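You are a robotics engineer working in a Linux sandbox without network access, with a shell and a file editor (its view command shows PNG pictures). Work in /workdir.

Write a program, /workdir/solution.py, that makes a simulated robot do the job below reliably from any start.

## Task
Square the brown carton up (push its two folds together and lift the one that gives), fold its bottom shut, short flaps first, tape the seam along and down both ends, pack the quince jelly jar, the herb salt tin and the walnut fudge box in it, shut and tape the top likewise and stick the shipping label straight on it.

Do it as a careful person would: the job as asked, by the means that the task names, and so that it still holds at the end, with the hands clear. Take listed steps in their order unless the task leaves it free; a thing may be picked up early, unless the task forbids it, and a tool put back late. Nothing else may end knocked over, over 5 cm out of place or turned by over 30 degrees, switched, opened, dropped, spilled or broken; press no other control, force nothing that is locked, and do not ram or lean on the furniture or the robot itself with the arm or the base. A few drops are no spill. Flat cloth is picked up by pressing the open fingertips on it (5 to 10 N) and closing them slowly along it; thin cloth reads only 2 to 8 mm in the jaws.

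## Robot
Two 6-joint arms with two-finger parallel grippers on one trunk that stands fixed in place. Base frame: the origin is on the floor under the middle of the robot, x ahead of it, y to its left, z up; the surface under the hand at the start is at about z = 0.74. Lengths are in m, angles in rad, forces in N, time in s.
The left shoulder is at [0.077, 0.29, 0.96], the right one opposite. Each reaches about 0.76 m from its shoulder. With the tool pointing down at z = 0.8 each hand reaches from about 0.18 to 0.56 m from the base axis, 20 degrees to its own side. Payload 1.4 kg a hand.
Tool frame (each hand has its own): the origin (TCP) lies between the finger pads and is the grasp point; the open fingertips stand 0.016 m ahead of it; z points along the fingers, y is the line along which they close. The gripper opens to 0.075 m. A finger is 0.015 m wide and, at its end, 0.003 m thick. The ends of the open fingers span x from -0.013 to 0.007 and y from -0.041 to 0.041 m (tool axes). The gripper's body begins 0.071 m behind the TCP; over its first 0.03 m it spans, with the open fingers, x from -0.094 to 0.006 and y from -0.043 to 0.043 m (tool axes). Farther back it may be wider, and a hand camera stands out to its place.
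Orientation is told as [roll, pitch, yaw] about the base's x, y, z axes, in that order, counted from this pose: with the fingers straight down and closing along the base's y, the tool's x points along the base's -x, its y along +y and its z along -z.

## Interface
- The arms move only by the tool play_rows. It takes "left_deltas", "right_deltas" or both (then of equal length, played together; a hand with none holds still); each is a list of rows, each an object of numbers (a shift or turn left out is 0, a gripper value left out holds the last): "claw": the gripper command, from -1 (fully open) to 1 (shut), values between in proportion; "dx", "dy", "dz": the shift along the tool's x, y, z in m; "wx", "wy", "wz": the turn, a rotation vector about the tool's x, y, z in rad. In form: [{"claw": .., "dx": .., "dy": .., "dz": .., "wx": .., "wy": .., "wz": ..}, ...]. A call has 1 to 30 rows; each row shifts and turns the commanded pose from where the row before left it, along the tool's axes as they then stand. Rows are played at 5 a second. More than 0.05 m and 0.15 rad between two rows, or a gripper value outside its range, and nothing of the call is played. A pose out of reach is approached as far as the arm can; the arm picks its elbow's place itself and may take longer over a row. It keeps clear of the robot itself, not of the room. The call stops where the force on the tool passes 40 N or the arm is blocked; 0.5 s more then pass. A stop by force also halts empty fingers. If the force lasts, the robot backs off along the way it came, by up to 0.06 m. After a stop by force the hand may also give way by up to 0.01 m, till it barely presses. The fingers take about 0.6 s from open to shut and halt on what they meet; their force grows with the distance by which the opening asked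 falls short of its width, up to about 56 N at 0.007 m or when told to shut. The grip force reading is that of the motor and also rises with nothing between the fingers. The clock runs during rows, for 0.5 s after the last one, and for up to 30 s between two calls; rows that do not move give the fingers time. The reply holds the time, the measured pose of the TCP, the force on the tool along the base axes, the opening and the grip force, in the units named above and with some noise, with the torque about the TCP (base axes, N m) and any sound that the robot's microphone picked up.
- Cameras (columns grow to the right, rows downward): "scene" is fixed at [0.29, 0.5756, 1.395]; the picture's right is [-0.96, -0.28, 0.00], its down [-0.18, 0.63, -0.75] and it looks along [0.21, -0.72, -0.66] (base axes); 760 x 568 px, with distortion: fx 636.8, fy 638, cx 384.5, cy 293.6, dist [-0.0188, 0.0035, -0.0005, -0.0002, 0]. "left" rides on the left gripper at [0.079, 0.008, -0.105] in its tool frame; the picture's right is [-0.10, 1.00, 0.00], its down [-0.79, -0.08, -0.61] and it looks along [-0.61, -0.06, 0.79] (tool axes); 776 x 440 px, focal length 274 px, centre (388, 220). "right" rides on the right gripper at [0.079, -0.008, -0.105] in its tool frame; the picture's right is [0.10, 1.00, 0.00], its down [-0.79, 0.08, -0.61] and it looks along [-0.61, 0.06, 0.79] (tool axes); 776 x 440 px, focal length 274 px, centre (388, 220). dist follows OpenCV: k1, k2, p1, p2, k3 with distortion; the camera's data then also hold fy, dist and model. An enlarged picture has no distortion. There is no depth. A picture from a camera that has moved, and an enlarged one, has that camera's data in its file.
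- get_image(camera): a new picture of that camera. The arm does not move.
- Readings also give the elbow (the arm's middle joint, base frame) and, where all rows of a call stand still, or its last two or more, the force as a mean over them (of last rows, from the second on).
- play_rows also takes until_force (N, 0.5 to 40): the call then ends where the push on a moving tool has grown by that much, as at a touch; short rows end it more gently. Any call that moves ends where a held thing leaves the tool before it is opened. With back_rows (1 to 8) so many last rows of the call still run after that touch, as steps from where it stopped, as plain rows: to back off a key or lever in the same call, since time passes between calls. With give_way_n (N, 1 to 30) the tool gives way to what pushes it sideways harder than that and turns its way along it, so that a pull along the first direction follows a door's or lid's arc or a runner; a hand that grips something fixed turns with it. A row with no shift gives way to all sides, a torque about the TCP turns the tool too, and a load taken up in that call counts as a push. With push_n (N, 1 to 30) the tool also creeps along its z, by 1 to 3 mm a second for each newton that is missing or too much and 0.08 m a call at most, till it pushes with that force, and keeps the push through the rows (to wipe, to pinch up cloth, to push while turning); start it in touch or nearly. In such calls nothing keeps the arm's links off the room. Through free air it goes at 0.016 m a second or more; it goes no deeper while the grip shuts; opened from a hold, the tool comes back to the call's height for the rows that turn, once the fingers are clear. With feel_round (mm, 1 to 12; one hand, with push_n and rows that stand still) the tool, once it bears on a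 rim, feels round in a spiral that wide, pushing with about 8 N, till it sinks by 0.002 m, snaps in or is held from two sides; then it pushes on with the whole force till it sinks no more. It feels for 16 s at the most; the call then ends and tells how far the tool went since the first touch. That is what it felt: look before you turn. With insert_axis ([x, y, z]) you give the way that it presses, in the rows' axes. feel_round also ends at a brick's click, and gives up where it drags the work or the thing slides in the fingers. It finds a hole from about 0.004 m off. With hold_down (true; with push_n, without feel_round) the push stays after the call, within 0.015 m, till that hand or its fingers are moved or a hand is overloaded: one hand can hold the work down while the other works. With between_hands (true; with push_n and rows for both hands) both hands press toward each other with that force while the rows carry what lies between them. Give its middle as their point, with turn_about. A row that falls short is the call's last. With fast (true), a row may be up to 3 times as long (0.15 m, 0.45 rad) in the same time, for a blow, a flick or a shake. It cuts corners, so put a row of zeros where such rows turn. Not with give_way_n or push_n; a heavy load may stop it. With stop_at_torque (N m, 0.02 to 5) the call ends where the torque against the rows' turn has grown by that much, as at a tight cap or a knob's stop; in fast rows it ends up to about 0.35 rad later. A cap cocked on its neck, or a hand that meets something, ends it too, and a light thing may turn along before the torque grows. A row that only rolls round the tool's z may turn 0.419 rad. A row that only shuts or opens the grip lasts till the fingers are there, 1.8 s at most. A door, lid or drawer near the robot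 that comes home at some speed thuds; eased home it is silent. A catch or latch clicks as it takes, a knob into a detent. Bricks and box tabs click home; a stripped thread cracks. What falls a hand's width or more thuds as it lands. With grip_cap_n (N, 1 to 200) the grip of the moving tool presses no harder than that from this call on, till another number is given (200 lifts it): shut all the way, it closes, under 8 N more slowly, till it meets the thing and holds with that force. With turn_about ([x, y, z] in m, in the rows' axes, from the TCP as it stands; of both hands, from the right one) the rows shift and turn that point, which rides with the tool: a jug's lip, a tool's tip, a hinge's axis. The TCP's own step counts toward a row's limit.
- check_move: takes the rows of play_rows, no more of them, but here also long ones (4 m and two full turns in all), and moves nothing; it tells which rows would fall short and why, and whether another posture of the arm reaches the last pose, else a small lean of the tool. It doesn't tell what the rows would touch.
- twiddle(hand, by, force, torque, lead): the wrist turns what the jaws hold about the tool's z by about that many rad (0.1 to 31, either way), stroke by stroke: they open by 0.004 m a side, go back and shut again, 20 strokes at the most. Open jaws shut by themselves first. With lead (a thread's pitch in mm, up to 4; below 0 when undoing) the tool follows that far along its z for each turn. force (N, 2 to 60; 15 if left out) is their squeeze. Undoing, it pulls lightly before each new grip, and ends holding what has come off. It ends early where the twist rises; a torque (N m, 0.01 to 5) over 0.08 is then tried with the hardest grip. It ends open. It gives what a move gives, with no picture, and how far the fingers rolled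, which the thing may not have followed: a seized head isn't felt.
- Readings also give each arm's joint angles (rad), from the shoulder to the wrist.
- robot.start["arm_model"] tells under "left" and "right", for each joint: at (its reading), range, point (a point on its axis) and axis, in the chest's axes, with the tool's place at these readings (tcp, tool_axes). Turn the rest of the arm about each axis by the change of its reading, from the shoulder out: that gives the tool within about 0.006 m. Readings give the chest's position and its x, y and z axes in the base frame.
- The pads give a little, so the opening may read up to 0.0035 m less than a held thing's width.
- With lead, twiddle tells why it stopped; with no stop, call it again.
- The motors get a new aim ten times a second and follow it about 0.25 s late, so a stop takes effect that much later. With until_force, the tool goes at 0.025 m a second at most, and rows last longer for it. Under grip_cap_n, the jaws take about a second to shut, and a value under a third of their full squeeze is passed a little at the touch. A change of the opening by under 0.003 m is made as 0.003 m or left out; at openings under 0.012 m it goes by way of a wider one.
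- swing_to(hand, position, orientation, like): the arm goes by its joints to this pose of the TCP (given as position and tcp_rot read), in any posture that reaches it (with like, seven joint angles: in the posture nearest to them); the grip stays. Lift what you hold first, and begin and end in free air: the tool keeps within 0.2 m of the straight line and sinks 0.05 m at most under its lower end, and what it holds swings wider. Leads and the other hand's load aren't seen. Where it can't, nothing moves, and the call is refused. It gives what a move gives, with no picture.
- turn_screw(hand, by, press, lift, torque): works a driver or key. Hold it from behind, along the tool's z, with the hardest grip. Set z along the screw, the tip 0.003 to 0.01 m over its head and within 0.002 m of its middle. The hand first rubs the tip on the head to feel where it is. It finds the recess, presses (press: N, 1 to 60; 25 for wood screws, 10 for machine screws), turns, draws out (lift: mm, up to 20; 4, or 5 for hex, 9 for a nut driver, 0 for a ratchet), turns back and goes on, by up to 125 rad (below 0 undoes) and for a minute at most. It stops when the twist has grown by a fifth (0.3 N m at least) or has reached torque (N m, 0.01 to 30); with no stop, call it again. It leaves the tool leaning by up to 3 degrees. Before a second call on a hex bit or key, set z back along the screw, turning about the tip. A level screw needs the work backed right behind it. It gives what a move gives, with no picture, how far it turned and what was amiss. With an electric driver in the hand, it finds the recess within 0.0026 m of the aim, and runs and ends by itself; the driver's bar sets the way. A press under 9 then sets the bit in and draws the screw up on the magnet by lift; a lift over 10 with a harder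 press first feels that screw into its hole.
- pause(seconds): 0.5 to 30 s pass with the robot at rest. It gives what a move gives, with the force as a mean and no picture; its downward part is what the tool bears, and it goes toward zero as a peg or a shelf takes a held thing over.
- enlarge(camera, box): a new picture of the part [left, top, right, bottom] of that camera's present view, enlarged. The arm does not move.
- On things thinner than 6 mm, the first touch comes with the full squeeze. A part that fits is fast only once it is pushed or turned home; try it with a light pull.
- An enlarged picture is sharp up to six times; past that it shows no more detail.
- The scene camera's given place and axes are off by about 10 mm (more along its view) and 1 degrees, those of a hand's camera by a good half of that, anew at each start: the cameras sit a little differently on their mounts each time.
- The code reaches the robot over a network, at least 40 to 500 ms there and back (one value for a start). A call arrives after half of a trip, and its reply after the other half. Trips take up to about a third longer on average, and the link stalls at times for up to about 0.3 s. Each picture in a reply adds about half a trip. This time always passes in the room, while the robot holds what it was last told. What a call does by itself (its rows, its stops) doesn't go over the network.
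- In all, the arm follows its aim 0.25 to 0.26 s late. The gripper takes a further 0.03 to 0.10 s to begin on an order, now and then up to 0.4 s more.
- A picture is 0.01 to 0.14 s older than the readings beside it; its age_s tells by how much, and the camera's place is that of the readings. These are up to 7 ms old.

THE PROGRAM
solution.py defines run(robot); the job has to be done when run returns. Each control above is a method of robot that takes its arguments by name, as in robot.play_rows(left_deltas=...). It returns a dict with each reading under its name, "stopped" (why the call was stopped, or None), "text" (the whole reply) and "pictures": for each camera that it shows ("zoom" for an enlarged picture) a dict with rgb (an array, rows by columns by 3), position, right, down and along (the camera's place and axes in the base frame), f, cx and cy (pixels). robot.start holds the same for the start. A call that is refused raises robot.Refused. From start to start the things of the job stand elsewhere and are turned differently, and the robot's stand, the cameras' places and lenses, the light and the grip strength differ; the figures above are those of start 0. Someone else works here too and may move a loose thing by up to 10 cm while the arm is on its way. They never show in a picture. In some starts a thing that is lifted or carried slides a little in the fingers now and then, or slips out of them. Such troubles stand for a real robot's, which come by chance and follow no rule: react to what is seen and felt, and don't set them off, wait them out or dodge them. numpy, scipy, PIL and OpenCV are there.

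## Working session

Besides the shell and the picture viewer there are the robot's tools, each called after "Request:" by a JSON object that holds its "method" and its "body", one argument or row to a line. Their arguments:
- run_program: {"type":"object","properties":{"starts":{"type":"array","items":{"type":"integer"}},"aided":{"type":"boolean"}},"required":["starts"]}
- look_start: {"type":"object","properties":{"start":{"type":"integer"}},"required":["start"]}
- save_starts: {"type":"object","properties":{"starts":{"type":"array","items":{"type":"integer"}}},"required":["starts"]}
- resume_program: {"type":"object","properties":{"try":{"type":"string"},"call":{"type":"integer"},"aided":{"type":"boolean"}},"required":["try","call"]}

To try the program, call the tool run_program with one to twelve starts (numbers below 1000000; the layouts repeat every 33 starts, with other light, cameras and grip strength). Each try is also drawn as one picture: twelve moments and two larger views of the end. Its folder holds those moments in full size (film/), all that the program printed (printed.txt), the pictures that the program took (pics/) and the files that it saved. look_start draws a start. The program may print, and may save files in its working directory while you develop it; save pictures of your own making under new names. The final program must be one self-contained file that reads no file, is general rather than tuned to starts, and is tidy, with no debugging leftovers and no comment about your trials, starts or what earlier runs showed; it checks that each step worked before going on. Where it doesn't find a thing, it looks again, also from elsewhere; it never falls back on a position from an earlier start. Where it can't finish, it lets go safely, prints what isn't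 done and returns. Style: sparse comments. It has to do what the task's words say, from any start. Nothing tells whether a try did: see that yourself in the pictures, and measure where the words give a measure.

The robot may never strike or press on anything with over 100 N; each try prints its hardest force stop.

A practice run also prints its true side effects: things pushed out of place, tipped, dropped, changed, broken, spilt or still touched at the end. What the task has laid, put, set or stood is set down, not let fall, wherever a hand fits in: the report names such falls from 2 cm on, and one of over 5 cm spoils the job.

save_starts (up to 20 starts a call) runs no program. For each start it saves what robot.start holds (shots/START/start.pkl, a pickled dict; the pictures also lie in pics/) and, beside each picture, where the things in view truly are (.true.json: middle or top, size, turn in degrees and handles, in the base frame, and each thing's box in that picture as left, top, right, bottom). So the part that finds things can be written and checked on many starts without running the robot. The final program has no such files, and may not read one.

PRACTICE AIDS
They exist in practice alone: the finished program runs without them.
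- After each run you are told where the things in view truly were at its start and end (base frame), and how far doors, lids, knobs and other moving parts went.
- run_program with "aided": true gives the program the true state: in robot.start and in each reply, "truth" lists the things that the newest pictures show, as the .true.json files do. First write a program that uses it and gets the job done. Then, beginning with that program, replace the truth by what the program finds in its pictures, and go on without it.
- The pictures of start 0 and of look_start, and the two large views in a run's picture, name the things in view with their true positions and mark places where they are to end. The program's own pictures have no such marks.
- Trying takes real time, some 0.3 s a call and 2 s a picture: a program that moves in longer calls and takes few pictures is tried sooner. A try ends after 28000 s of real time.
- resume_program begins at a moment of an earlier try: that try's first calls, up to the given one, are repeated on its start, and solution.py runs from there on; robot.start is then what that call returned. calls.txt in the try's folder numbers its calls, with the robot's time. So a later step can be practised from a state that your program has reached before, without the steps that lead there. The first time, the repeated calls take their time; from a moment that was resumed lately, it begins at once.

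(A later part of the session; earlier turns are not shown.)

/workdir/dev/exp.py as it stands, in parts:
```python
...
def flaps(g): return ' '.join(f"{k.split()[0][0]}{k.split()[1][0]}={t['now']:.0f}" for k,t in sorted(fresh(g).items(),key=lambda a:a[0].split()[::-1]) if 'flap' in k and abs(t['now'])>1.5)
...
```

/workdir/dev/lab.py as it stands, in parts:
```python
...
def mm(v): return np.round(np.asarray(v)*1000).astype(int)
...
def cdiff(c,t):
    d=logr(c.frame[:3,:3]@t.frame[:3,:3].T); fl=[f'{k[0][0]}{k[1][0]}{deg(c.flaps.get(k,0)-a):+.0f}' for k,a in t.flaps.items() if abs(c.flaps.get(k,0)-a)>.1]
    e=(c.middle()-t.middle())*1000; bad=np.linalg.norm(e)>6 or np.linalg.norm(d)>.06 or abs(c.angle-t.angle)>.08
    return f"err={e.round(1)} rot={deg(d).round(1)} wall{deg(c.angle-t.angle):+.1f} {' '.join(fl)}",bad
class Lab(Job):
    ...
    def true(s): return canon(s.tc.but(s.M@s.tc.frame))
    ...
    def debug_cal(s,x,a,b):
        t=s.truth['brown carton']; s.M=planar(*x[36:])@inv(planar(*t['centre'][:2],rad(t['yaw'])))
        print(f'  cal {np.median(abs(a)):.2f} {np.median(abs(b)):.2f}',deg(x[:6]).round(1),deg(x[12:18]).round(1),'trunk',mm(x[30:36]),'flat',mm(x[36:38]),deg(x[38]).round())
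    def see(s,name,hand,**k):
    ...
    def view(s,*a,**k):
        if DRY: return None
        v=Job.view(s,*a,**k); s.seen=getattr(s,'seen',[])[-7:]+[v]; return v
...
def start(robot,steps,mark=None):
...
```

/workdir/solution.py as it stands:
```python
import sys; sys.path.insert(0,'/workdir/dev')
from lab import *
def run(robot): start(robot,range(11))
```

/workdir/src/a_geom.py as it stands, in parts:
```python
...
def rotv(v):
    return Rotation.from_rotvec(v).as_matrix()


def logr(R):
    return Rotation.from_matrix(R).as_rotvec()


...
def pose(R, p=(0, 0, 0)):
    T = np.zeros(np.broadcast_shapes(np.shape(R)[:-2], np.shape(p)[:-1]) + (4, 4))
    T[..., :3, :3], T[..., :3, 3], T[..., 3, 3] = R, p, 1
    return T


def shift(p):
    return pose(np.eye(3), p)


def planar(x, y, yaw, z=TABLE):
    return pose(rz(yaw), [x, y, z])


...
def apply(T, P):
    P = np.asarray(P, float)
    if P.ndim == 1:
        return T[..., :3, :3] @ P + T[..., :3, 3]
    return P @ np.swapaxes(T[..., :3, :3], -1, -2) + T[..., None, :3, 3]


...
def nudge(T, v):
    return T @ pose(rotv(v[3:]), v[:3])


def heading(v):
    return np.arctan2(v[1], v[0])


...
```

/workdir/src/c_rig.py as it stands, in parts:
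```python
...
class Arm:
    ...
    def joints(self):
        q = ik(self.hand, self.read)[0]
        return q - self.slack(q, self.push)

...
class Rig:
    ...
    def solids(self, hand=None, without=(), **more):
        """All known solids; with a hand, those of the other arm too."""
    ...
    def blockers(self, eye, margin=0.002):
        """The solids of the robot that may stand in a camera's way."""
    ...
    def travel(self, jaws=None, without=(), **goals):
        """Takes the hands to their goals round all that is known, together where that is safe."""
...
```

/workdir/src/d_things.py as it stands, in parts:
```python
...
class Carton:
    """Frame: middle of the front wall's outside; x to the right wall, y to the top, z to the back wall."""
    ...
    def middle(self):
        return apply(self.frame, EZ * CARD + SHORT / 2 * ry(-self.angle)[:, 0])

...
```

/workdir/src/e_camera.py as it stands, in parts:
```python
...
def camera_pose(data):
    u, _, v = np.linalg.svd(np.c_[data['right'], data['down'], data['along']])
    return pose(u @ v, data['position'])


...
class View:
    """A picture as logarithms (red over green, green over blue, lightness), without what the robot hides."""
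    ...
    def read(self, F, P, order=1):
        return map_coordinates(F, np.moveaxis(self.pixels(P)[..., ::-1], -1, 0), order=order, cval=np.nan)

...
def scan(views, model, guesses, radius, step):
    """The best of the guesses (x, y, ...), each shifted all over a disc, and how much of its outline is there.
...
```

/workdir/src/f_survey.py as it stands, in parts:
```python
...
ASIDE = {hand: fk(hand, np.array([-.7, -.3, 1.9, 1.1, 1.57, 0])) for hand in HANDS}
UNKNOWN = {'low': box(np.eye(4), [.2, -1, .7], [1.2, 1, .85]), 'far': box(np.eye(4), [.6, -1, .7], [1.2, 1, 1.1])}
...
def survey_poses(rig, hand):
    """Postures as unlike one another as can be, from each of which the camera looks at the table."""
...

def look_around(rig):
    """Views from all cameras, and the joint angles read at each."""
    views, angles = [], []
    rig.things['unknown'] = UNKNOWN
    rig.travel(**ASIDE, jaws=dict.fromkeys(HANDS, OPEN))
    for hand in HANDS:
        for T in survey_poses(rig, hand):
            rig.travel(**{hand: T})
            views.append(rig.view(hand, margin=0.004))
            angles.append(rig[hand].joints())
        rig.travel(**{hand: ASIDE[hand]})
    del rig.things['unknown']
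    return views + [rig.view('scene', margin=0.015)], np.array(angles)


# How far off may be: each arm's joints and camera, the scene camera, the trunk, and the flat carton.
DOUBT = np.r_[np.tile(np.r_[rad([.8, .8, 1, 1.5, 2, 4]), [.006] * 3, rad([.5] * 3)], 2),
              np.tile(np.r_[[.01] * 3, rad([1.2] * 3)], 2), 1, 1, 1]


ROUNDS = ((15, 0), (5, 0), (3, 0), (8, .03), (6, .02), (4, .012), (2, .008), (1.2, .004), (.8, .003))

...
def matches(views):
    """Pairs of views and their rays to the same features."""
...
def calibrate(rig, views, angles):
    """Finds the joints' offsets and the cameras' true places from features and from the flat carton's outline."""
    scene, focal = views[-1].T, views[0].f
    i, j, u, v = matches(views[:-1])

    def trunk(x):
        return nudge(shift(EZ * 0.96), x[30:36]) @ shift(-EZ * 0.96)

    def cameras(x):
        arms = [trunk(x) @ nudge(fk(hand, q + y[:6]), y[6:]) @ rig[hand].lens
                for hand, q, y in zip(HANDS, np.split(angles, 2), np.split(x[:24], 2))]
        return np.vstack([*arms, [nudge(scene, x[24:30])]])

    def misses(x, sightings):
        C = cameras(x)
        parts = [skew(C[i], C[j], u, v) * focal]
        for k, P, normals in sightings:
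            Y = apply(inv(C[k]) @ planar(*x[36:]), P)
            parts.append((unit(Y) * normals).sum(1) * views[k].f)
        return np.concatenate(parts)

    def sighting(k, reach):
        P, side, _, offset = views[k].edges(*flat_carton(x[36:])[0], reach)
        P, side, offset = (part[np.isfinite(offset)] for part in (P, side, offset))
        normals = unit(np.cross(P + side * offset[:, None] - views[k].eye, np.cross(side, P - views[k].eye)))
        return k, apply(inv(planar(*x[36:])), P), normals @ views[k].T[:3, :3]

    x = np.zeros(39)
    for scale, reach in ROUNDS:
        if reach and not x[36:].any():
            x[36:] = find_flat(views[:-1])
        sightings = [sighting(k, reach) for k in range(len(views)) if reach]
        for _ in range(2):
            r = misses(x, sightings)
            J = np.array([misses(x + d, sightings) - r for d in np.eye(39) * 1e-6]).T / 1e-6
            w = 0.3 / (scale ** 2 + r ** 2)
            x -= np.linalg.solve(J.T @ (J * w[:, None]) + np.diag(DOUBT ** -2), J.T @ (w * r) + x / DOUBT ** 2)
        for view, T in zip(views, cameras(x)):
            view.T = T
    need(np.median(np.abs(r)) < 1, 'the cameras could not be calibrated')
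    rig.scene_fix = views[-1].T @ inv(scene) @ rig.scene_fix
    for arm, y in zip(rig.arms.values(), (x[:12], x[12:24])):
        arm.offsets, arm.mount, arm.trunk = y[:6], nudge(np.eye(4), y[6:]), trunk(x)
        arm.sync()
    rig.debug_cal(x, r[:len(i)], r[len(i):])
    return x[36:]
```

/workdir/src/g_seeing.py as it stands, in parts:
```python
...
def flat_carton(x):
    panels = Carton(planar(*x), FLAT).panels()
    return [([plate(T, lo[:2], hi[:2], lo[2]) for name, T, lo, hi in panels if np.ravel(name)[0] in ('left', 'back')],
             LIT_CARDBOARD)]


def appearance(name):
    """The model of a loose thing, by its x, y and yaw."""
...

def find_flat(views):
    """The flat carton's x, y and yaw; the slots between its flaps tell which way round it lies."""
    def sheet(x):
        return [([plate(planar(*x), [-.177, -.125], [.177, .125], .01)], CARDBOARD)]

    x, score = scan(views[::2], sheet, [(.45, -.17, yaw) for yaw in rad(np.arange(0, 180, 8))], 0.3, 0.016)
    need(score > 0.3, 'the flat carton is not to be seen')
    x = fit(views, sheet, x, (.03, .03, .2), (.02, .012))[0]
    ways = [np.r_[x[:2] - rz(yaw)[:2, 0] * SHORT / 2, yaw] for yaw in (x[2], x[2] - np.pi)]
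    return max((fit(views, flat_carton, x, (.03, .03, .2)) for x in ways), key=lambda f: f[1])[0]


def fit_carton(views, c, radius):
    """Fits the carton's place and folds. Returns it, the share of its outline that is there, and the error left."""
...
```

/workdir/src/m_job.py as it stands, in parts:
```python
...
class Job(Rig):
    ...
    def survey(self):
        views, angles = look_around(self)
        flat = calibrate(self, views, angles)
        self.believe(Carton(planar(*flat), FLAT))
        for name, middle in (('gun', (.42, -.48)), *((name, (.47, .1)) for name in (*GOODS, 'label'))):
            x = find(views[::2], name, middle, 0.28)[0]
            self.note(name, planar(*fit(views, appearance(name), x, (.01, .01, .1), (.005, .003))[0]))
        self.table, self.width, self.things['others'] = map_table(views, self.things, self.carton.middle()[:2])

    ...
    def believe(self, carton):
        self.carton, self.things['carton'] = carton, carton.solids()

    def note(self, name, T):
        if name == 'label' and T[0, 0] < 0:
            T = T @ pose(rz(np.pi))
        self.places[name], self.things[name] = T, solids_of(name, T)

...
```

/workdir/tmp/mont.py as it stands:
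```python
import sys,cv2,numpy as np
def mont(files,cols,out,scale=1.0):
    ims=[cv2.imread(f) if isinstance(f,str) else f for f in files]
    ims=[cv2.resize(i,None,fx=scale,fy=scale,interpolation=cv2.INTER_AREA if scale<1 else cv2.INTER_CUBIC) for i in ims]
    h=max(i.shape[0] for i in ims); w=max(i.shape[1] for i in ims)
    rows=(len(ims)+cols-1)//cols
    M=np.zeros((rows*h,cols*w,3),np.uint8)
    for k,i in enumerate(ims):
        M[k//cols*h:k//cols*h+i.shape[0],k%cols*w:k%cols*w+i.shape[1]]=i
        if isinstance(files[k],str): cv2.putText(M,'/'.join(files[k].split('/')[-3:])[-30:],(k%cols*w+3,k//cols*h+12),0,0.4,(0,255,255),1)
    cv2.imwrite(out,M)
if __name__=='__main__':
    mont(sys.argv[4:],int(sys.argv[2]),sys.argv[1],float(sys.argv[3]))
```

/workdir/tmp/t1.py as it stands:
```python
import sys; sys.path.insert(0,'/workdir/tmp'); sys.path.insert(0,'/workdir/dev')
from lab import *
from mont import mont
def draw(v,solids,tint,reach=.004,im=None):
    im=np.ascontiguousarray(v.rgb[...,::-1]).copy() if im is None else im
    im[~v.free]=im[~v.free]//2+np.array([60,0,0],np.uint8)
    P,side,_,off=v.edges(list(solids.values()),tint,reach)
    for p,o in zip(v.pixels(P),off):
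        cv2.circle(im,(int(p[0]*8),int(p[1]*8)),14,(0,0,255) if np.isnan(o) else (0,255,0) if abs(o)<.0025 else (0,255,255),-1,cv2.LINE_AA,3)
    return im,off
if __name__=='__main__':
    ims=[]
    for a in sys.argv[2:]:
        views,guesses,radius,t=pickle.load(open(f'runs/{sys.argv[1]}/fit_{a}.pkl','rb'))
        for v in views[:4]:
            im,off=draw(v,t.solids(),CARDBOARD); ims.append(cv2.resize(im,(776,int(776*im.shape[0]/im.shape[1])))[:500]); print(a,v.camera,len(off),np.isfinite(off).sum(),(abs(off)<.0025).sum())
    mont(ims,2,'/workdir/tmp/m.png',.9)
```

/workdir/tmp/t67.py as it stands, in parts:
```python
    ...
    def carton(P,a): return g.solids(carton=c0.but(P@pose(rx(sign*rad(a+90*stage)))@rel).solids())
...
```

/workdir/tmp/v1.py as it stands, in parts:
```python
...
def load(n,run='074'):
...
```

View /workdir/tmp/m.png

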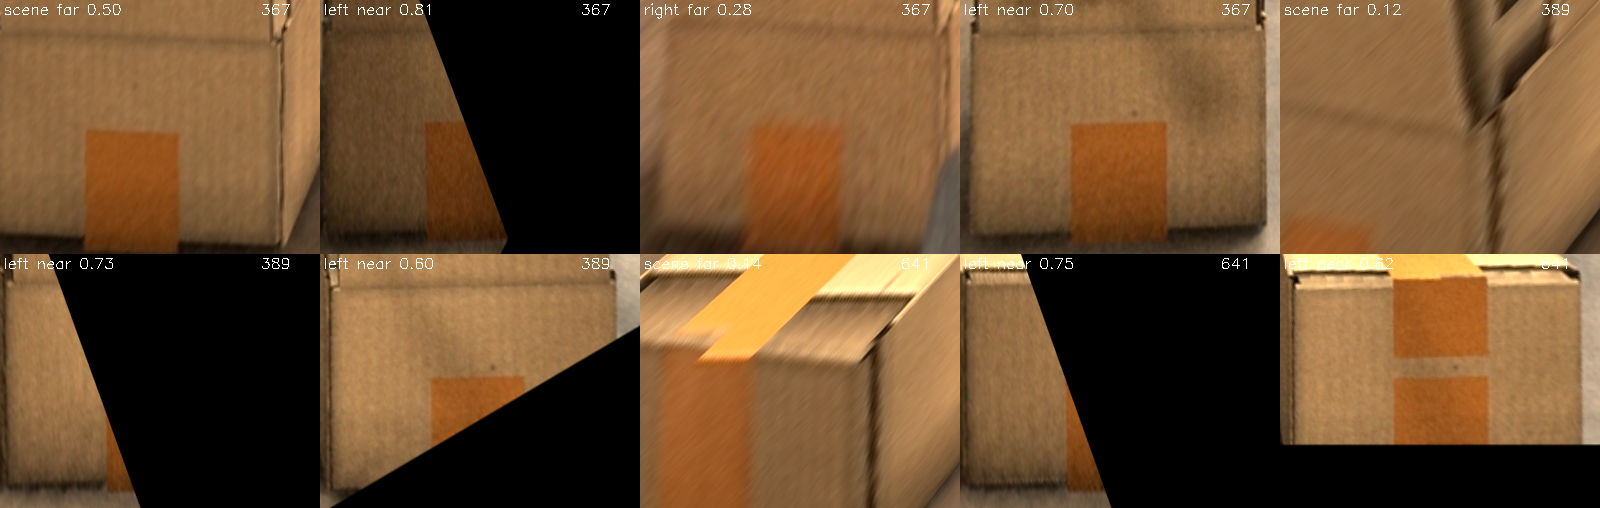

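```bash
cd /workdir && python - <<'E'
import cv2,glob,numpy as np
im=cv2.imread('runs/075_start3/pics/'+sorted(f.split('/')[-1] for f in glob.glob('runs/075_start3/pics/*zoom*.png'))[0])
a=cv2.resize(im[40:410,500:760],None,fx=2.6,fy=2.6,interpolation=cv2.INTER_CUBIC)
f=sorted(glob.glob('runs/075_start3/pics/*zoom*.png'))[-1]; print(f)
b=cv2.imread(f); b=cv2.resize(b[130:420,480:700],None,fx=3.3,fy=3.3,interpolation=cv2.INTER_CUBIC)
h=min(a.shape[0],b.shape[0]); cv2.imwrite('tmp/m.png',np.hstack([a[:h],b[:h]]))
E
ls runs | tail -20 | tr '\n' ' '; grep -n "heard\|TEXT" runs/069*/printed.txt | head -20
```

```text
runs/075_start3/pics/671_zoom.png
059_start3 060_start3 061_start3 062_start3 063_start3 064_start3 065_start3 066_start3 067_start3 068_start3 069_start3 070_start3 071_start3 072_start3 073_start3 074_start10 074_start23 074_start24 074_start3 075_start3 6:  TEXT 365 heard: rip, snap, rip, rip
7:  TEXT 366 heard: rip
10:  TEXT 373 heard: rip, rip, rip
11:  TEXT 374 heard: rip, rip, snap, rip
13:  TEXT 376 heard: snap
```

View /workdir/tmp/m.png

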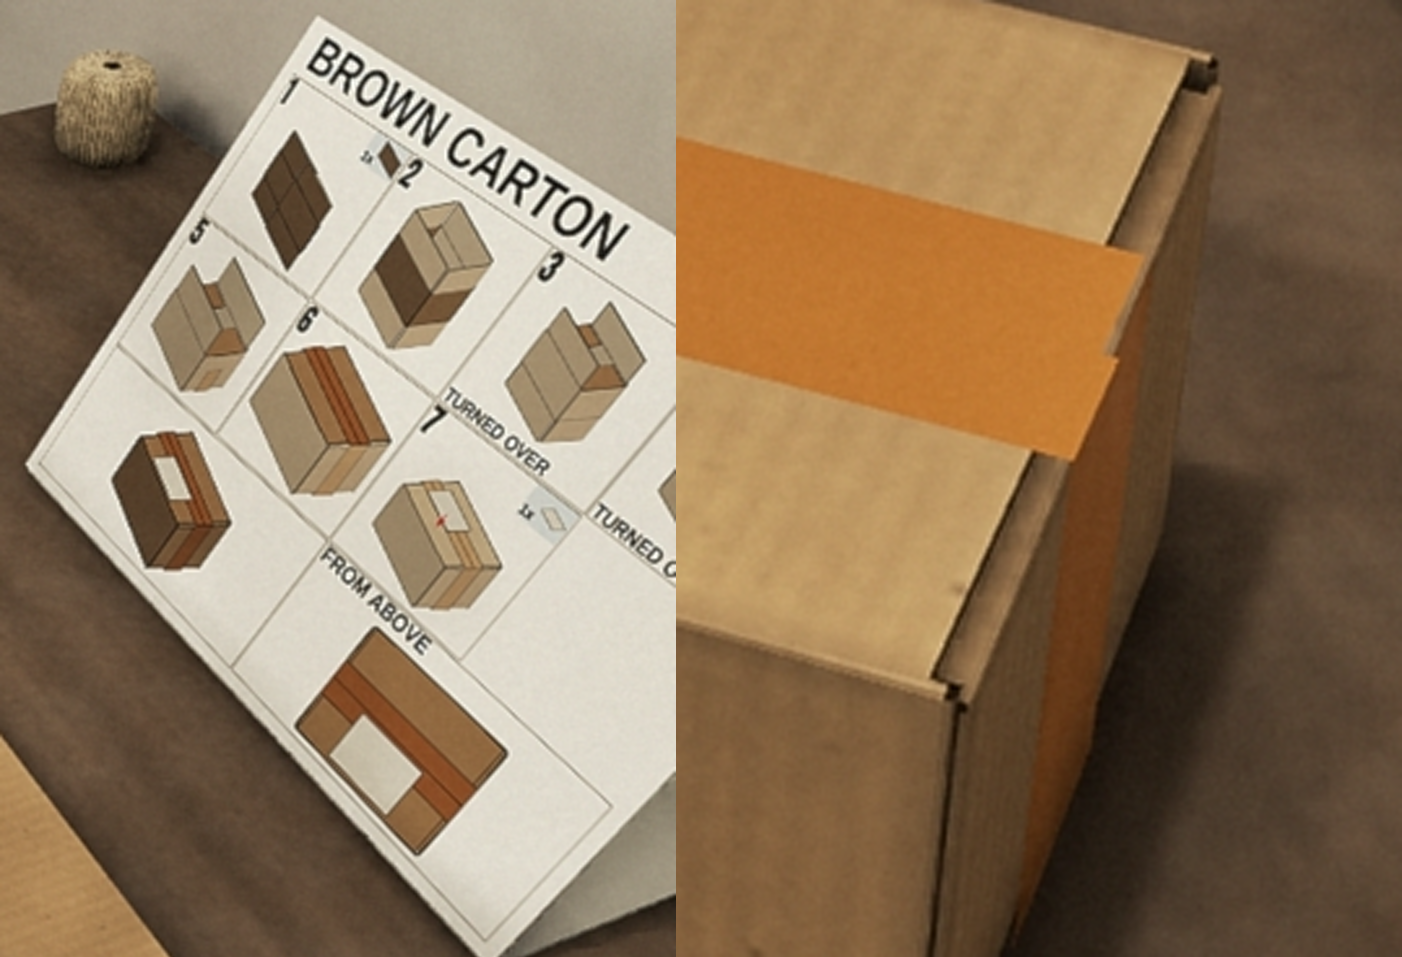

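```bash
cd /workdir && cp -r src tmp/src_bak2 && python - <<'E'
import re
s=open('src/f_survey.py').read()
s=s.replace('''def look_around(rig):
    """Views from all cameras, and the joint angles read at each."""
    views, angles = [], []
    rig.things['unknown'] = UNKNOWN
    rig.travel(**ASIDE, jaws=dict.fromkeys(HANDS, OPEN))
    for hand in HANDS:
        for T in survey_poses(rig, hand):
            rig.travel(**{hand: T})
            views.append(rig.view(hand, margin=0.004))
            angles.append(rig[hand].joints())
        rig.travel(**{hand: ASIDE[hand]})
    del rig.things['unknown']
    return views + [rig.view('scene', margin=0.015)], np.array(angles)


# How far off may be: each arm's joints and camera, the scene camera, the trunk, and the flat carton.
DOUBT = np.r_[np.tile(np.r_[rad([.8, .8, 1, 1.5, 2, 4]), [.006] * 3, rad([.5] * 3)], 2),
              np.tile(np.r_[[.01] * 3, rad([1.2] * 3)], 2), 1, 1, 1]


ROUNDS''','''def look_around(rig):
    """Views from the hands, the joint angles read at each, and views from the scene camera."""
    views, angles, scenes = [], [], [rig.view('scene', margin=0.015)]
    rig.things['unknown'] = UNKNOWN
    rig.travel(**ASIDE, jaws=dict.fromkeys(HANDS, OPEN))
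    for hand in HANDS:
        for T in survey_poses(rig, hand):
            rig.travel(**{hand: T})
            views.append(rig.view(hand, margin=0.004))
            angles.append(rig[hand].joints())
        rig.travel(**{hand: ASIDE[hand]})
    del rig.things['unknown']
    return views, np.array(angles), scenes + [rig.view('scene', margin=0.015)]


# How far off may be: each arm's joints and camera, the trunk, and the flat carton.
DOUBT = np.r_[np.tile(np.r_[rad([.8, .8, 1, 1.5, 2, 4]), [.006] * 3, rad([.5] * 3)], 2),
              [.01] * 3, rad([1.2] * 3), 1, 1, 1]
ROUNDS''')
s=s.replace('''    scene, focal = views[-1].T, views[0].f
    i, j, u, v = matches(views[:-1])
''','''    i, j, u, v = matches(views)
''').replace("x[30:36]) @ shift","x[24:30]) @ shift")
s=s.replace('''        arms = [trunk(x) @ nudge(fk(hand, q + y[:6]), y[6:]) @ rig[hand].lens
                for hand, q, y in zip(HANDS, np.split(angles, 2), np.split(x[:24], 2))]
        return np.vstack([*arms, [nudge(scene, x[24:30])]])
''','''        return np.vstack([trunk(x) @ nudge(fk(hand, q + y[:6]), y[6:]) @ rig[hand].lens
                          for hand, q, y in zip(HANDS, np.split(angles, 2), np.split(x[:24], 2))])
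''').replace("* focal]","* views[0].f]").replace("x[36:]","x[30:]").replace("np.zeros(39)","np.zeros(33)").replace("np.eye(39)","np.eye(33)").replace("find_flat(views[:-1])","find_flat(views)")
s=s.replace("    rig.scene_fix = views[-1].T @ inv(scene) @ rig.scene_fix\n","")
s+='''

def align_scene(views, parts, middle):
    """The correction of the scene camera's place under which the outlines of the known parts fit its views."""
    def motion(x):
        return pose(rotv(x[3:]), x[:3]) @ shift(-middle)

    def model(x):
        return [([(frame @ inv(motion(x)), *size) for frame, *size in solids], tint) for solids, tint in parts]

    x = scan(views, model, [np.r_[middle, 0, 0, 0]], 0.06, 0.006)[0]
    return inv(motion(fit(views, model, x, (.02, .02, .015, .015, .015, .02), (.012, .012, .008, .005, .003, .003))[0]))
'''
open('src/f_survey.py','w').write(s)
s=open('src/m_job.py').read()
s=s.replace('''        views, angles = look_around(self)
        flat = calibrate(self, views, angles)
        self.believe(Carton(planar(*flat), FLAT))
''','''        views, angles, scenes = look_around(self)
        flat = calibrate(self, views, angles)
        self.believe(Carton(planar(*flat), FLAT))
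        parts = flat_carton(flat)
''').replace('''            self.note(name, planar(*fit(views, appearance(name), x, (.01, .01, .1), (.005, .003))[0]))
''','''            x = fit(views, appearance(name), x, (.01, .01, .1), (.005, .003))[0]
            self.note(name, planar(*x))
            parts += appearance(name)(x)
        self.scene_fix = align_scene(scenes, parts, self.carton.middle())
''')
open('src/m_job.py','w').write(s)
s=open('dev/lab.py').read()
s=s.replace("x[36:])@inv","x[30:])@inv").replace("mm(x[30:36]),'flat',mm(x[36:38]),deg(x[38])","mm(x[24:30]),'flat',mm(x[30:32]),deg(x[32])")
open('dev/lab.py','w').write(s)
E
cat > tmp/t6.py <<'E'
from t1 import *
import json
G=Lab.__new__(Lab); G.__dict__.update(pickle.load(open('runs/075_start3/mark_s0.pkl','rb')))
f=sorted(glob.glob('runs/075_start3/pics/*zoom*.json'))[0]; d=json.load(open(f)); d['rgb']=cv2.imread(f[:-5]+'.png')[...,::-1].copy()
T=camera_pose(d); v=View('scene',d,T,G.blockers(T[:3,3],.015))
xy=lambda T:np.r_[T[:2,3],heading(T[:3,0])]
parts=flat_carton(xy(G.carton.frame))
for n in G.places: parts+=appearance(n)(xy(G.places[n]))
t=time.time(); fix=align_scene([v],parts,G.carton.middle()); print(time.time()-t,fix,mm(apply(fix,T[:3,3])-T[:3,3]),deg(logr(fix[:3,:3])))
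D=fix@inv(G.scene_fix); pickle.dump(D,open('tmp/D075.pkl','wb'))
v.T=fix@T; im=None
for so,ti in parts: im,_=draw(v,dict(enumerate(so)),ti,im=im)
ims=[im]
for a in ('189','235','367','555','641'):
    views,guesses,radius,t=pickle.load(open(f'runs/075_start3/fit_{a}.pkl','rb')); v=views[0]; v.T=D@v.T
    t=min(guesses,key=lambda g:gap(g.frame,t.frame)[1]).but(t.frame,t.angle,{k:a for k,a in t.flaps.items()})
    ims.append(draw(v,t.solids(),CARDBOARD)[0])
mont(ims,3,'/workdir/tmp/m.png',.7)
E
python tmp/t6.py
```

```text
0.21517682075500488 [[ 1.     0.004  0.014 -0.031]
 [-0.004  1.    -0.001 -0.001]
 [-0.014  0.001  1.    -0.005]
 [ 0.     0.     0.     1.   ]] [-14  -3  -8] [ 0.054  0.785 -0.214]
```

View /workdir/tmp/m.png

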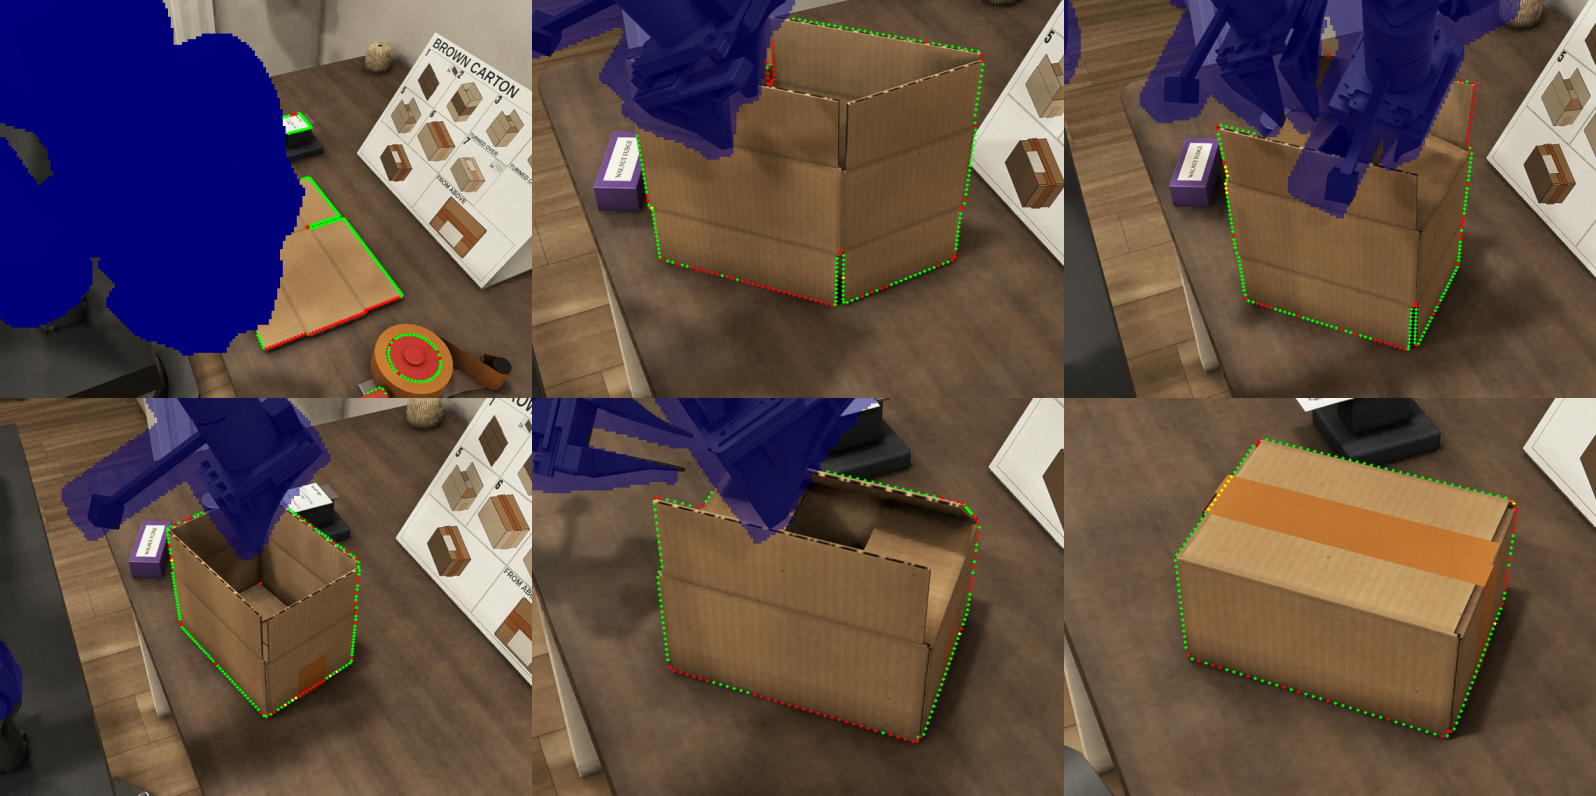

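```bash
cd /workdir && cat > tmp/t7.py <<'E'
from t1 import *
D=pickle.load(open('tmp/D075.pkl','rb'))
for f in sorted(glob.glob('runs/075_start3/fit_*.pkl')):
    views,guesses,radius,t=pickle.load(open(f,'rb')); views[0].T=D@views[0].T
    n=1
    while n<len(views) and n<3 and views[n].camera not in [v.camera for v in views[:n]] and not (views[n].camera=='left' and views[n-1].camera=='right'): n+=1
    out=[]
    for V in (views[:1],views[:n]):
        t0=time.time(); fits=[fit_carton(V,c,0.08 if f.endswith('367.pkl') else 0) for c in guesses]; c,share,err=max(fits,key=lambda a:a[1]); text,bad=cdiff(c,t)
        out.append(f"{''.join(v.camera[0] for v in V)} {share:.2f}/{err*1000:.1f} {[round(float(a[1]),2) for a in fits] if len(fits)>1 else ''} {text} {'BAD'*int(bad)}")
    print(f[-7:-4],*out,f'{time.time()-t0:.1f}s',sep=' | ')
E
python tmp/t7.py | sed 's/  */ /g; s/rot=\[[^ ]* *[^ ]* *[^ ]* \([^ ]*\)\]/rot\1/g' | cut -c1-220
```

```text
075 | s 0.89/1.6 err=[ 0.1 -0.6 -0.2] rot-0.1 wall+0.0 | slr 0.86/1.1 err=[-0.2 -0.7 -0.2] rot-0.1 wall+0.0 | 0.2s
099 | s 0.84/1.4 [0.48, 0.84, 0.51] err=[-2.6 -3.1 -0.2] rot1.1 wall+0.0 | sr 0.91/1.0 [0.23, 0.91, 0.78] err=[ 0. -0.3 -0.2] rot-0.2 wall+0.0 | 0.3s
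106 | s 0.88/1.7 err=[ 0. -0.8 -0.2] rot-0.2 wall+0.0 | slr 0.63/1.4 err=[-1.8 2.7 -0.2] rot1.1 wall+0.0 | 0.2s
138 | s 0.83/1.4 [0.57, 0.83, 0.51] err=[-3.1 -3.2 -0.2] rot1.3 wall+0.0 | sr 0.74/2.6 [0.27, 0.72, 0.74] err=[-1.1 -0.5 1.6] rot wall+1.4 | 0.4s
145 | s 0.94/1.8 err=[-2.9 0.9 -0.2] rot1.1 wall+0.0 | slr 0.64/1.3 err=[-1.9 2. -0.2] rot1.3 wall+0.0 | 0.2s
170 | s 0.01/27.2 [0.0, 0.01, 0.0] err=[-38.5 -35.1 -48.9] rot17.7 wall-43.1 BAD | slr 0.30/4.7 [0.3, 0.02, 0.07] err=[-9.8 2.3 1.7] rot4.7 wall+2.0 BAD | 0.5s
189 | s 0.13/21.8 err=[-14.3 -53.3 0.2] rot-5.7 wall-5.3 bb-7 BAD | sr 0.09/8.7 err=[-14.1 -54. 0.2] rot-5.6 wall-7.2 BAD | 0.1s
210 | s 0.72/4.5 err=[-0.9 -1.3 0.2] rot0.3 wall+0.5 bb+7 | slr 0.60/2.4 err=[-0.8 -0.8 0.2] rot-0.2 wall+0.8 | 0.2s
235 | s 0.69/4.6 err=[-1.4 -1.1 0.1] rot0.2 wall+0.3 | slr 0.61/3.0 err=[-2.1 -2.1 0.1] rot-1.2 wall+0.3 fb+11 | 0.2s
264 | s 0.70/5.8 err=[-1.8 -1.8 0.2] rot-0.6 wall+0.7 | slr 0.62/2.2 err=[-1.7 -3.4 0.2] rot-0.6 wall+1.1 | 0.2s
288 | s 0.67/5.0 err=[-0.2 0.7 0.2] rot1.2 wall-0.5 | slr 0.70/2.0 err=[-0.6 -1. 0.2] rot0.5 wall-0.2 | 0.2s
302 | s 0.68/3.4 err=[-0.6 0.4 0.1] rot0.8 wall-0.2 | slr 0.63/2.4 err=[-0.8 -0.5 0.1] rot1. wall-0.1 | 0.2s
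367 | s 0.73/2.8 [0.73, 0.38, 0.59] err=[ 0.2 0.8 -0.2] rot-0.3 wall-1.2 | slr 0.60/1.9 [0.6, 0.19, 0.47] err=[ 0.6 0.3 -0.2] rot-0.4 wall-0.7 | 1.0s
389 | s 0.58/4.0 err=[ 1.1 0.5 -0.2] rot1.9 wall-1.2 | slr 0.53/1.9 err=[ 0.8 0.1 -0.2] rot1. wall-0.8 | 0.2s
415 | s 0.65/3.2 err=[ 0.3 -0.7 -0.3] rot0.8 wall-0.5 | sl 0.66/2.7 err=[-0.1 -0.7 -0.3] rot0.4 wall-0.3 | 0.1s
449 | s 0.68/3.0 err=[-0.1 -0.9 0. ] rot0.3 wall+0.1 | sl 0.73/1.9 err=[0.2 0. 0. ] rot-0. wall+0.2 | 0.1s
493 | s 0.75/3.0 err=[-0.1 -0.9 0. ] rot0.4 wall-0.0 | sl 0.75/2.0 err=[0.1 0. 0. ] rot-0.1 wall+0.2 | 0.1s
526 | s 0.58/3.3 err=[-0. -0.9 0. ] rot0.2 wall+0.1 | slr 0.57/2.4 err=[ 0.4 -0.8 0. ] rot-0.4 wall-0.2 fb-6 | 0.2s
555 | s 0.62/3.8 err=[-0.5 -0.9 0. ] rot0.3 wall+0.3 | slr 0.53/2.0 err=[-0.1 -1. 0. ] rot0.6 wall+0.2 | 0.2s
579 | s 0.61/3.5 err=[-0.9 -1.4 0. ] rot-0. wall+0.3 | slr 0.62/1.9 err=[-0.4 -1.4 0. ] rot-0.1 wall+0.2 | 0.2s
593 | s 0.64/2.9 err=[-0.4 -0.5 0. ] rot0.1 wall+0.1 | slr 0.58/2.3 err=[ 0.2 -0.6 0. ] rot0.3 wall-0.0 | 0.1s
641 | s 0.77/2.5 err=[-0.3 -0.8 0. ] rot0.1 wall+0.2 | slr 0.76/1.7 err=[0. 0.5 0. ] rot-0.2 wall+0.0 | 0.1s
```

```bash
cd /workdir; cat dev/old_063.py | head -60; python - <<'E'
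import pickle
g=pickle.load(open('/workdir/shots/3/start.pkl','rb')); print([k for k in g if k!='pictures'])
import json,glob
for t in json.load(open(glob.glob('/workdir/shots/3/pics/*scene.true.json')[0])):
    if 'carton' not in t['name']: print(t)
E
cat dev/dry.py; cat tmp/dall.py
```

```text
import sys; sys.path.insert(0,'/workdir/dev')
from lab import *
def run(robot): start(robot,go2,'/workdir/runs/062_start3/mark_half.pkl')
def pinches(slants,places,depth):
    L=np.array([(a,u,s) for a in slants for u in places for s in (-1,1)]); a,u,s=L.T
    z=np.c_[np.sin(rad(a)),-np.cos(rad(a)),0*a]; y=s[:,None]*EZ; R=np.stack([np.cross(y,z),y,z],-1)
    return L,pose(R,np.c_[u,0*u+FLAP-depth,0*u]-R@TIP)
FRONT,BACK=('front','bottom'),('back','bottom'); SHORTS=[('left','bottom'),('right','bottom')]
def lid(c): return c.frame@pose(np.c_[EX,EZ,-EY],inv(c.frame)[:3,:3]@(c.middle()-c.frame[:3,3])-EY*LID)
def gun_at(s,z,gam):
    c,n=np.cos(rad(gam)),np.sin(rad(gam)); R=np.array([[-c,-n,0],[0,0,1],[-n,c,0]]); return pose(R,np.array([s,0,z])-R@ROLLER)
E=.1205; PATH=[(-E-.02,-.045,76),(-E,-.045,76),(-E,0,76),(-.1085,.012,76),(-.05,.012,66),(0,.012,54),(.05,.012,42),(.1085,.012,30),(E,0,30),(E,-.06,30),(E,-.06,55)]
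SEEN=set()
def report(g,tag,B,HG):
    g.peek(tag,frame=B,hands=HANDS)
    for t in g.newest:
        if t['name']=='red tape gun': print('    gun err',mm(B[:3,:3].T@(np.array(t['centre'])-apply(g['right'].now()@inv(HG),[0,0,.029]))),'handle',mm(B[:3,:3].T@(np.array(t['handles'][0])-apply(g['right'].now()@inv(HG),[-.094,-.017,.029]))),t['tilt'],t['foot_top_z'])
        elif t['name'] not in SEEN and ('tape' in t['name'] or 'strip' in t['name']): print('   ',t)
def tools(g):
    B,HG=g.keep['B'],g.keep['HG']; X=B[:3,0]
    def at(*p): return B@gun_at(*p)@HG
    def legs(*L): g.check(not g.trace('right',[(at(s*1e-3,z*1e-3,gam),X*fx+EZ*fz,n) for s,z,gam,fx,fz,n in L]),'cut'); g.peek(str(L[-1][:3]),frame=B)
    def zoom(b=[300,130,560,325]): g.call('enlarge',camera='scene',box=b)
    return B,HG,X,at,legs,zoom
def go(g):
    g.call('pause',seconds=.5); g.check(g['right'].width>.015,'gun lost')
    g.keep['HG']=HG=shift([0,0,-.003])@g.keep['HG']; g['right'].point=apply(inv(HG),ROLLER); g.keep['B']=g.keep['B']@shift([-.003,0,.001]); L=g['left']
    B,HG,X,at,legs,zoom=tools(g); e=120.5
    g.press(left=-EZ*17)
    legs((-e-15,-62,84,0,0,4),(-e,-62,84,1.5,0,4),(-e,-62,84,5.5,0,4),(-e,-62,84,5.5,.5,1),(-e,-8,84,5.5,.8,8))
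    legs((-e,-8,84,1.5,.5,3),(-e+2,6,84,1.5,.3,2),(-110,9,83,1.5,-.5,2),(-110,8.4,82,2.7,-5,3))
    legs((-110,9,82,1,-.5,3),(-97,13,80,1,0,3),(-97,12,80,.5,-6,3),(-60,12,68,.5,-6,5)); zoom()
    def arm(p): return arm_solids('right',at(*p),.022)
    def with_gun(p): return {**g.solids(),**gun_solids(B@gun_at(*p)),**arm(p)}
    P0=B@shift([.04,-.053,0]); LATE=PATH[4:]
    H,m=choose('left',[(P0,with_gun(p)) for p in LATE]+[(P0,arm(p),-EZ*15) for p in LATE]+[(shift(EZ*.03)@P0,with_gun(LATE[0]))],lambda R:off(B[:3,:3]@R,-EZ)*.6); told('press',H,m,P0)
    g.press(left=0*EZ); g.move(left=shift(EZ*.03)@L.aim); L.point=TIP; g.travel(left=shift(EZ*.03)@P0@H,jaws={'left':0}); g.move(left=P0@H,step=.01,pushes={'left':-EZ*3}); g.press(left=-EZ*15); g.peek('left on',frame=B); g.mark('half'); go2(g)
def go2(g):
    B,HG,X,at,legs,zoom=tools(g); e=120.5
    g.call('pause',seconds=.5); g.check(g['right'].width>.015,'gun lost'); R=g['right']; L=g['left']
    ALL=[((-.05,.012,66),-6*EZ),((.05,.012,48),-6*EZ),((.11,.01,42),0*X),((.1205,-.03,31),-5.5*X),((.1205,-.062,30),-5.5*X),((.1205,-.062,58),-4*X),((.145,-.062,58),0*X)]
    TA=[fk('right',R.asked(ik('right',at(*p))[0],f)) for p,f in ALL]; P0=B@shift([.055,-.053,0])
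    st=[(P0,{**g.solids(),**gun_solids(B@gun_at(*p))}) for p,f in ALL[:5]]+[(P0,grown({**arm_solids('right',T,.022),**gun_solids(T@inv(HG))},.02),-EZ*15) for T in TA[1:]]
    H,m=choose('left',st,lambda R:off(B[:3,:3]@R,-EZ)*.4); told('press',H,m,P0)
    g.press(left=0*EZ); g.move(left=shift(EZ*.025)@L.aim); g.travel(left=shift(EZ*.025)@P0@H); g.move(left=P0@H,step=.01,pushes={'left':-EZ*3}); g.press(left=-EZ*15); g.peek('left on',frame=B)
    legs((0,12,56,.5,-6,6),(50,12,48,.5,-6,5),(98,12,43,.5,-6,5))
    legs((100,12,42,.5,-2,2),(110,8.4,42,0,-1.5,2),(110,8.4,42,-1.8,-5,3))
    legs((111,9,41,0,-1,3),(e+1,3,39,0,-.3,2),(e,-9,36,-1,-.3,2),(e,-9,36,-5.5,-.5,4))
    legs((e,-30,31,-5.5,-.8,4),(e,-62,30,-5.5,-.8,4)); g.mark('down')
    for gam in (38,46,54,62): legs((e,-62,gam,-4.5,-.3,3))
    legs((e,-62,62,0,0,3),(e+25,-62,62,0,0,4)); zoom(); g.call('get_image',camera='left'); g.mark('cut')
    g.move(right=[at(.145,.04,50),at(-.08,.04,70)]); B0=B; g.keep['B']=B@shift([0,.045,0]); B,HG,X,at,legs,zoom=tools(g)
    legs((-90,12,70,0,-1,4),(-90,12,70,0,-6,3),(-80,12,70,.5,-6,3)); s=-80
    for d in (15,25,35,45):
        legs((s,12,65,0,-1,3),(s+d,12,60,.3,-1,4),(s+d,12,60,.3,-6,3),(s+d+8,12,60,.5,-6,3)); s+=d+8
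    legs((s,12,60,0,0,3),(s,30,60,0,0,3),(s+20,30,55,0,0,3)); zoom()
['stopped', 'text', 'time', 'left_position', 'left_tcp_rot', 'left_force', 'left_moment', 'left_width', 'left_grip_force', 'left_joint angles', 'left_elbow', 'right_position', 'right_tcp_rot', 'right_force', 'right_moment', 'right_width', 'right_grip_force', 'right_joint angles', 'right_elbow', 'chest position', 'chest axes', 'arm_model']
"""dry run: python3 dev/dry.py START  (kinematic dummy, blank pictures)"""
import sys,os,json,pickle,runpy; sys.path.insert(0,'/workdir/dev')
from kin import *
class Dummy:
    class Refused(Exception): pass
    def __init__(s,n):
        s.start=pickle.load(open(f'/workdir/shots/{n}/start.pkl','rb')); T={}
        for c in ['scene','left','right']:
            for t in json.load(open(f'/workdir/shots/{n}/pics/000_{c}.true.json'))['things']: T[t['name']]=t
        s.start['truth']=list(T.values()); s.n=n
        s.T={h:pose(rpy(s.start[h+'_tcp_rot']),s.start[h+'_position']) for h in SIDE}; s.t=0; s.w={h:.075 for h in SIDE}
        s.X={}
        for h in SIDE:
            p=s.start['pictures'][h]; s.X[h]=inv(s.T[h])@pose(np.c_[p['right'],p['down'],p['along']],p['position'])
    def reply(s):
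        r=dict(stopped=None,text='',time=round(s.t,1),pictures={})
        for h in SIDE:
            r[h+'_position']=list(s.T[h][:3,3]); r[h+'_tcp_rot']=list(Rotation.from_matrix(s.T[h][:3,:3]@DOWN).as_euler('xyz'))
            r[h+'_force']=[0,0,0]; r[h+'_moment']=[0,0,0]; r[h+'_width']=s.w[h]; r[h+'_grip_force']=0
        return r
    def play_rows(s,left_deltas=None,right_deltas=None,**k):
        for h,rows in (('left',left_deltas),('right',right_deltas)):
            for r in rows or []:
                v=np.array([r.get(k,0) for k in ('dx','dy','dz','wx','wy','wz')]); s.T[h]=s.T[h]@pose(rotv(v[3:]),v[:3])
                if 'claw' in r: s.w[h]=round((1-r['claw'])*.0375,4)
        s.t+=.7+.2*len(left_deltas or right_deltas); return s.reply()
    def swing_to(s,hand,position,orientation): s.T[hand]=pose(rpy(orientation),position); s.t+=2; return s.reply()
    def check_move(s,**k): return dict(text='',stopped=None)
    def pause(s,seconds): s.t+=seconds; return s.reply()
    def get_image(s,camera):
        p=dict(s.start['pictures'][camera])
        if camera in SIDE:
            C=s.T[camera]@s.X[camera]; p.update(position=C[:3,3],right=C[:3,0],down=C[:3,1],along=C[:3,2])
        return dict(stopped=None,pictures={camera:p})
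    def enlarge(s,camera,box): return dict(stopped=None,pictures={'zoom':s.get_image(camera)['pictures'][camera]})
if __name__=='__main__':
    os.makedirs('/tmp/dry',exist_ok=True); os.chdir('/tmp/dry'); os.environ['DRY']='1'
    d=Dummy(int(sys.argv[1])); runpy.run_path('/workdir/solution.py')['run'](d); print('dry ok',d.t)
"""dry runs over layouts: python tmp/dall.py steps(comma) layouts..."""
import sys,os; os.environ['DRY']='1'; os.environ['OMP_NUM_THREADS']='1'; os.environ['OPENBLAS_NUM_THREADS']='1'; sys.path.insert(0,'/workdir/dev')
import io,contextlib,multiprocessing,traceback
from dry import Dummy
from lab import *
import lab
OPT['quiet']=True
def spy(name,f):
    o=getattr(lab,name)
    def w(*a,**k):
        r=o(*a,**k); t=f(r,*a)
        if t: print(' ',t)
        return r
    setattr(lab,name,w)
spy('slide_flat',lambda r,g,D:f"slide{mm(D[:2,3]-g.c0[:2,3])}{deg(wrap(heading(D[:3,0])-heading(g.c0[:3,0]))):.0f}")
spy('flat_goal',lambda r,g:setattr(g,'c0',g.carton.frame))
spy('put_down',lambda r,g,h,n,G,H:f"{n}{mm(G[:2,3])}"+(f"{deg(heading(G[:3,0])):.0f}" if n=='gun' else '') if caller(3)!='tape' and caller(3)!='return_gun' else 0)
def one(n):
    f=io.StringIO(); t=time.time(); d=Dummy(n)
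    with contextlib.redirect_stdout(f):
        try: start(d,eval(sys.argv[1]))
        except Exception: print('EXC',traceback.format_exc()[-400:])
    L=[]
    for l in f.getvalue().split('\n'):
        l=l.strip().split(' z=')[0]
        if l and l not in L and not any(k in l for k in os.environ.get('SKIP','zzz').split(',')): L.append(l)
    return f'{n} ({time.time()-t:.0f}s,{d.t:.0f}s): '+'; '.join(L)
with multiprocessing.Pool(2) as p:
    for r in p.imap(one,list(map(int,sys.argv[2:])) or range(33)): print(r[:420],flush=True)Traceback (most recent call last):
  File "<stdin>", line 5, in <module>
TypeError: string indices must be integers, not 'str'
```

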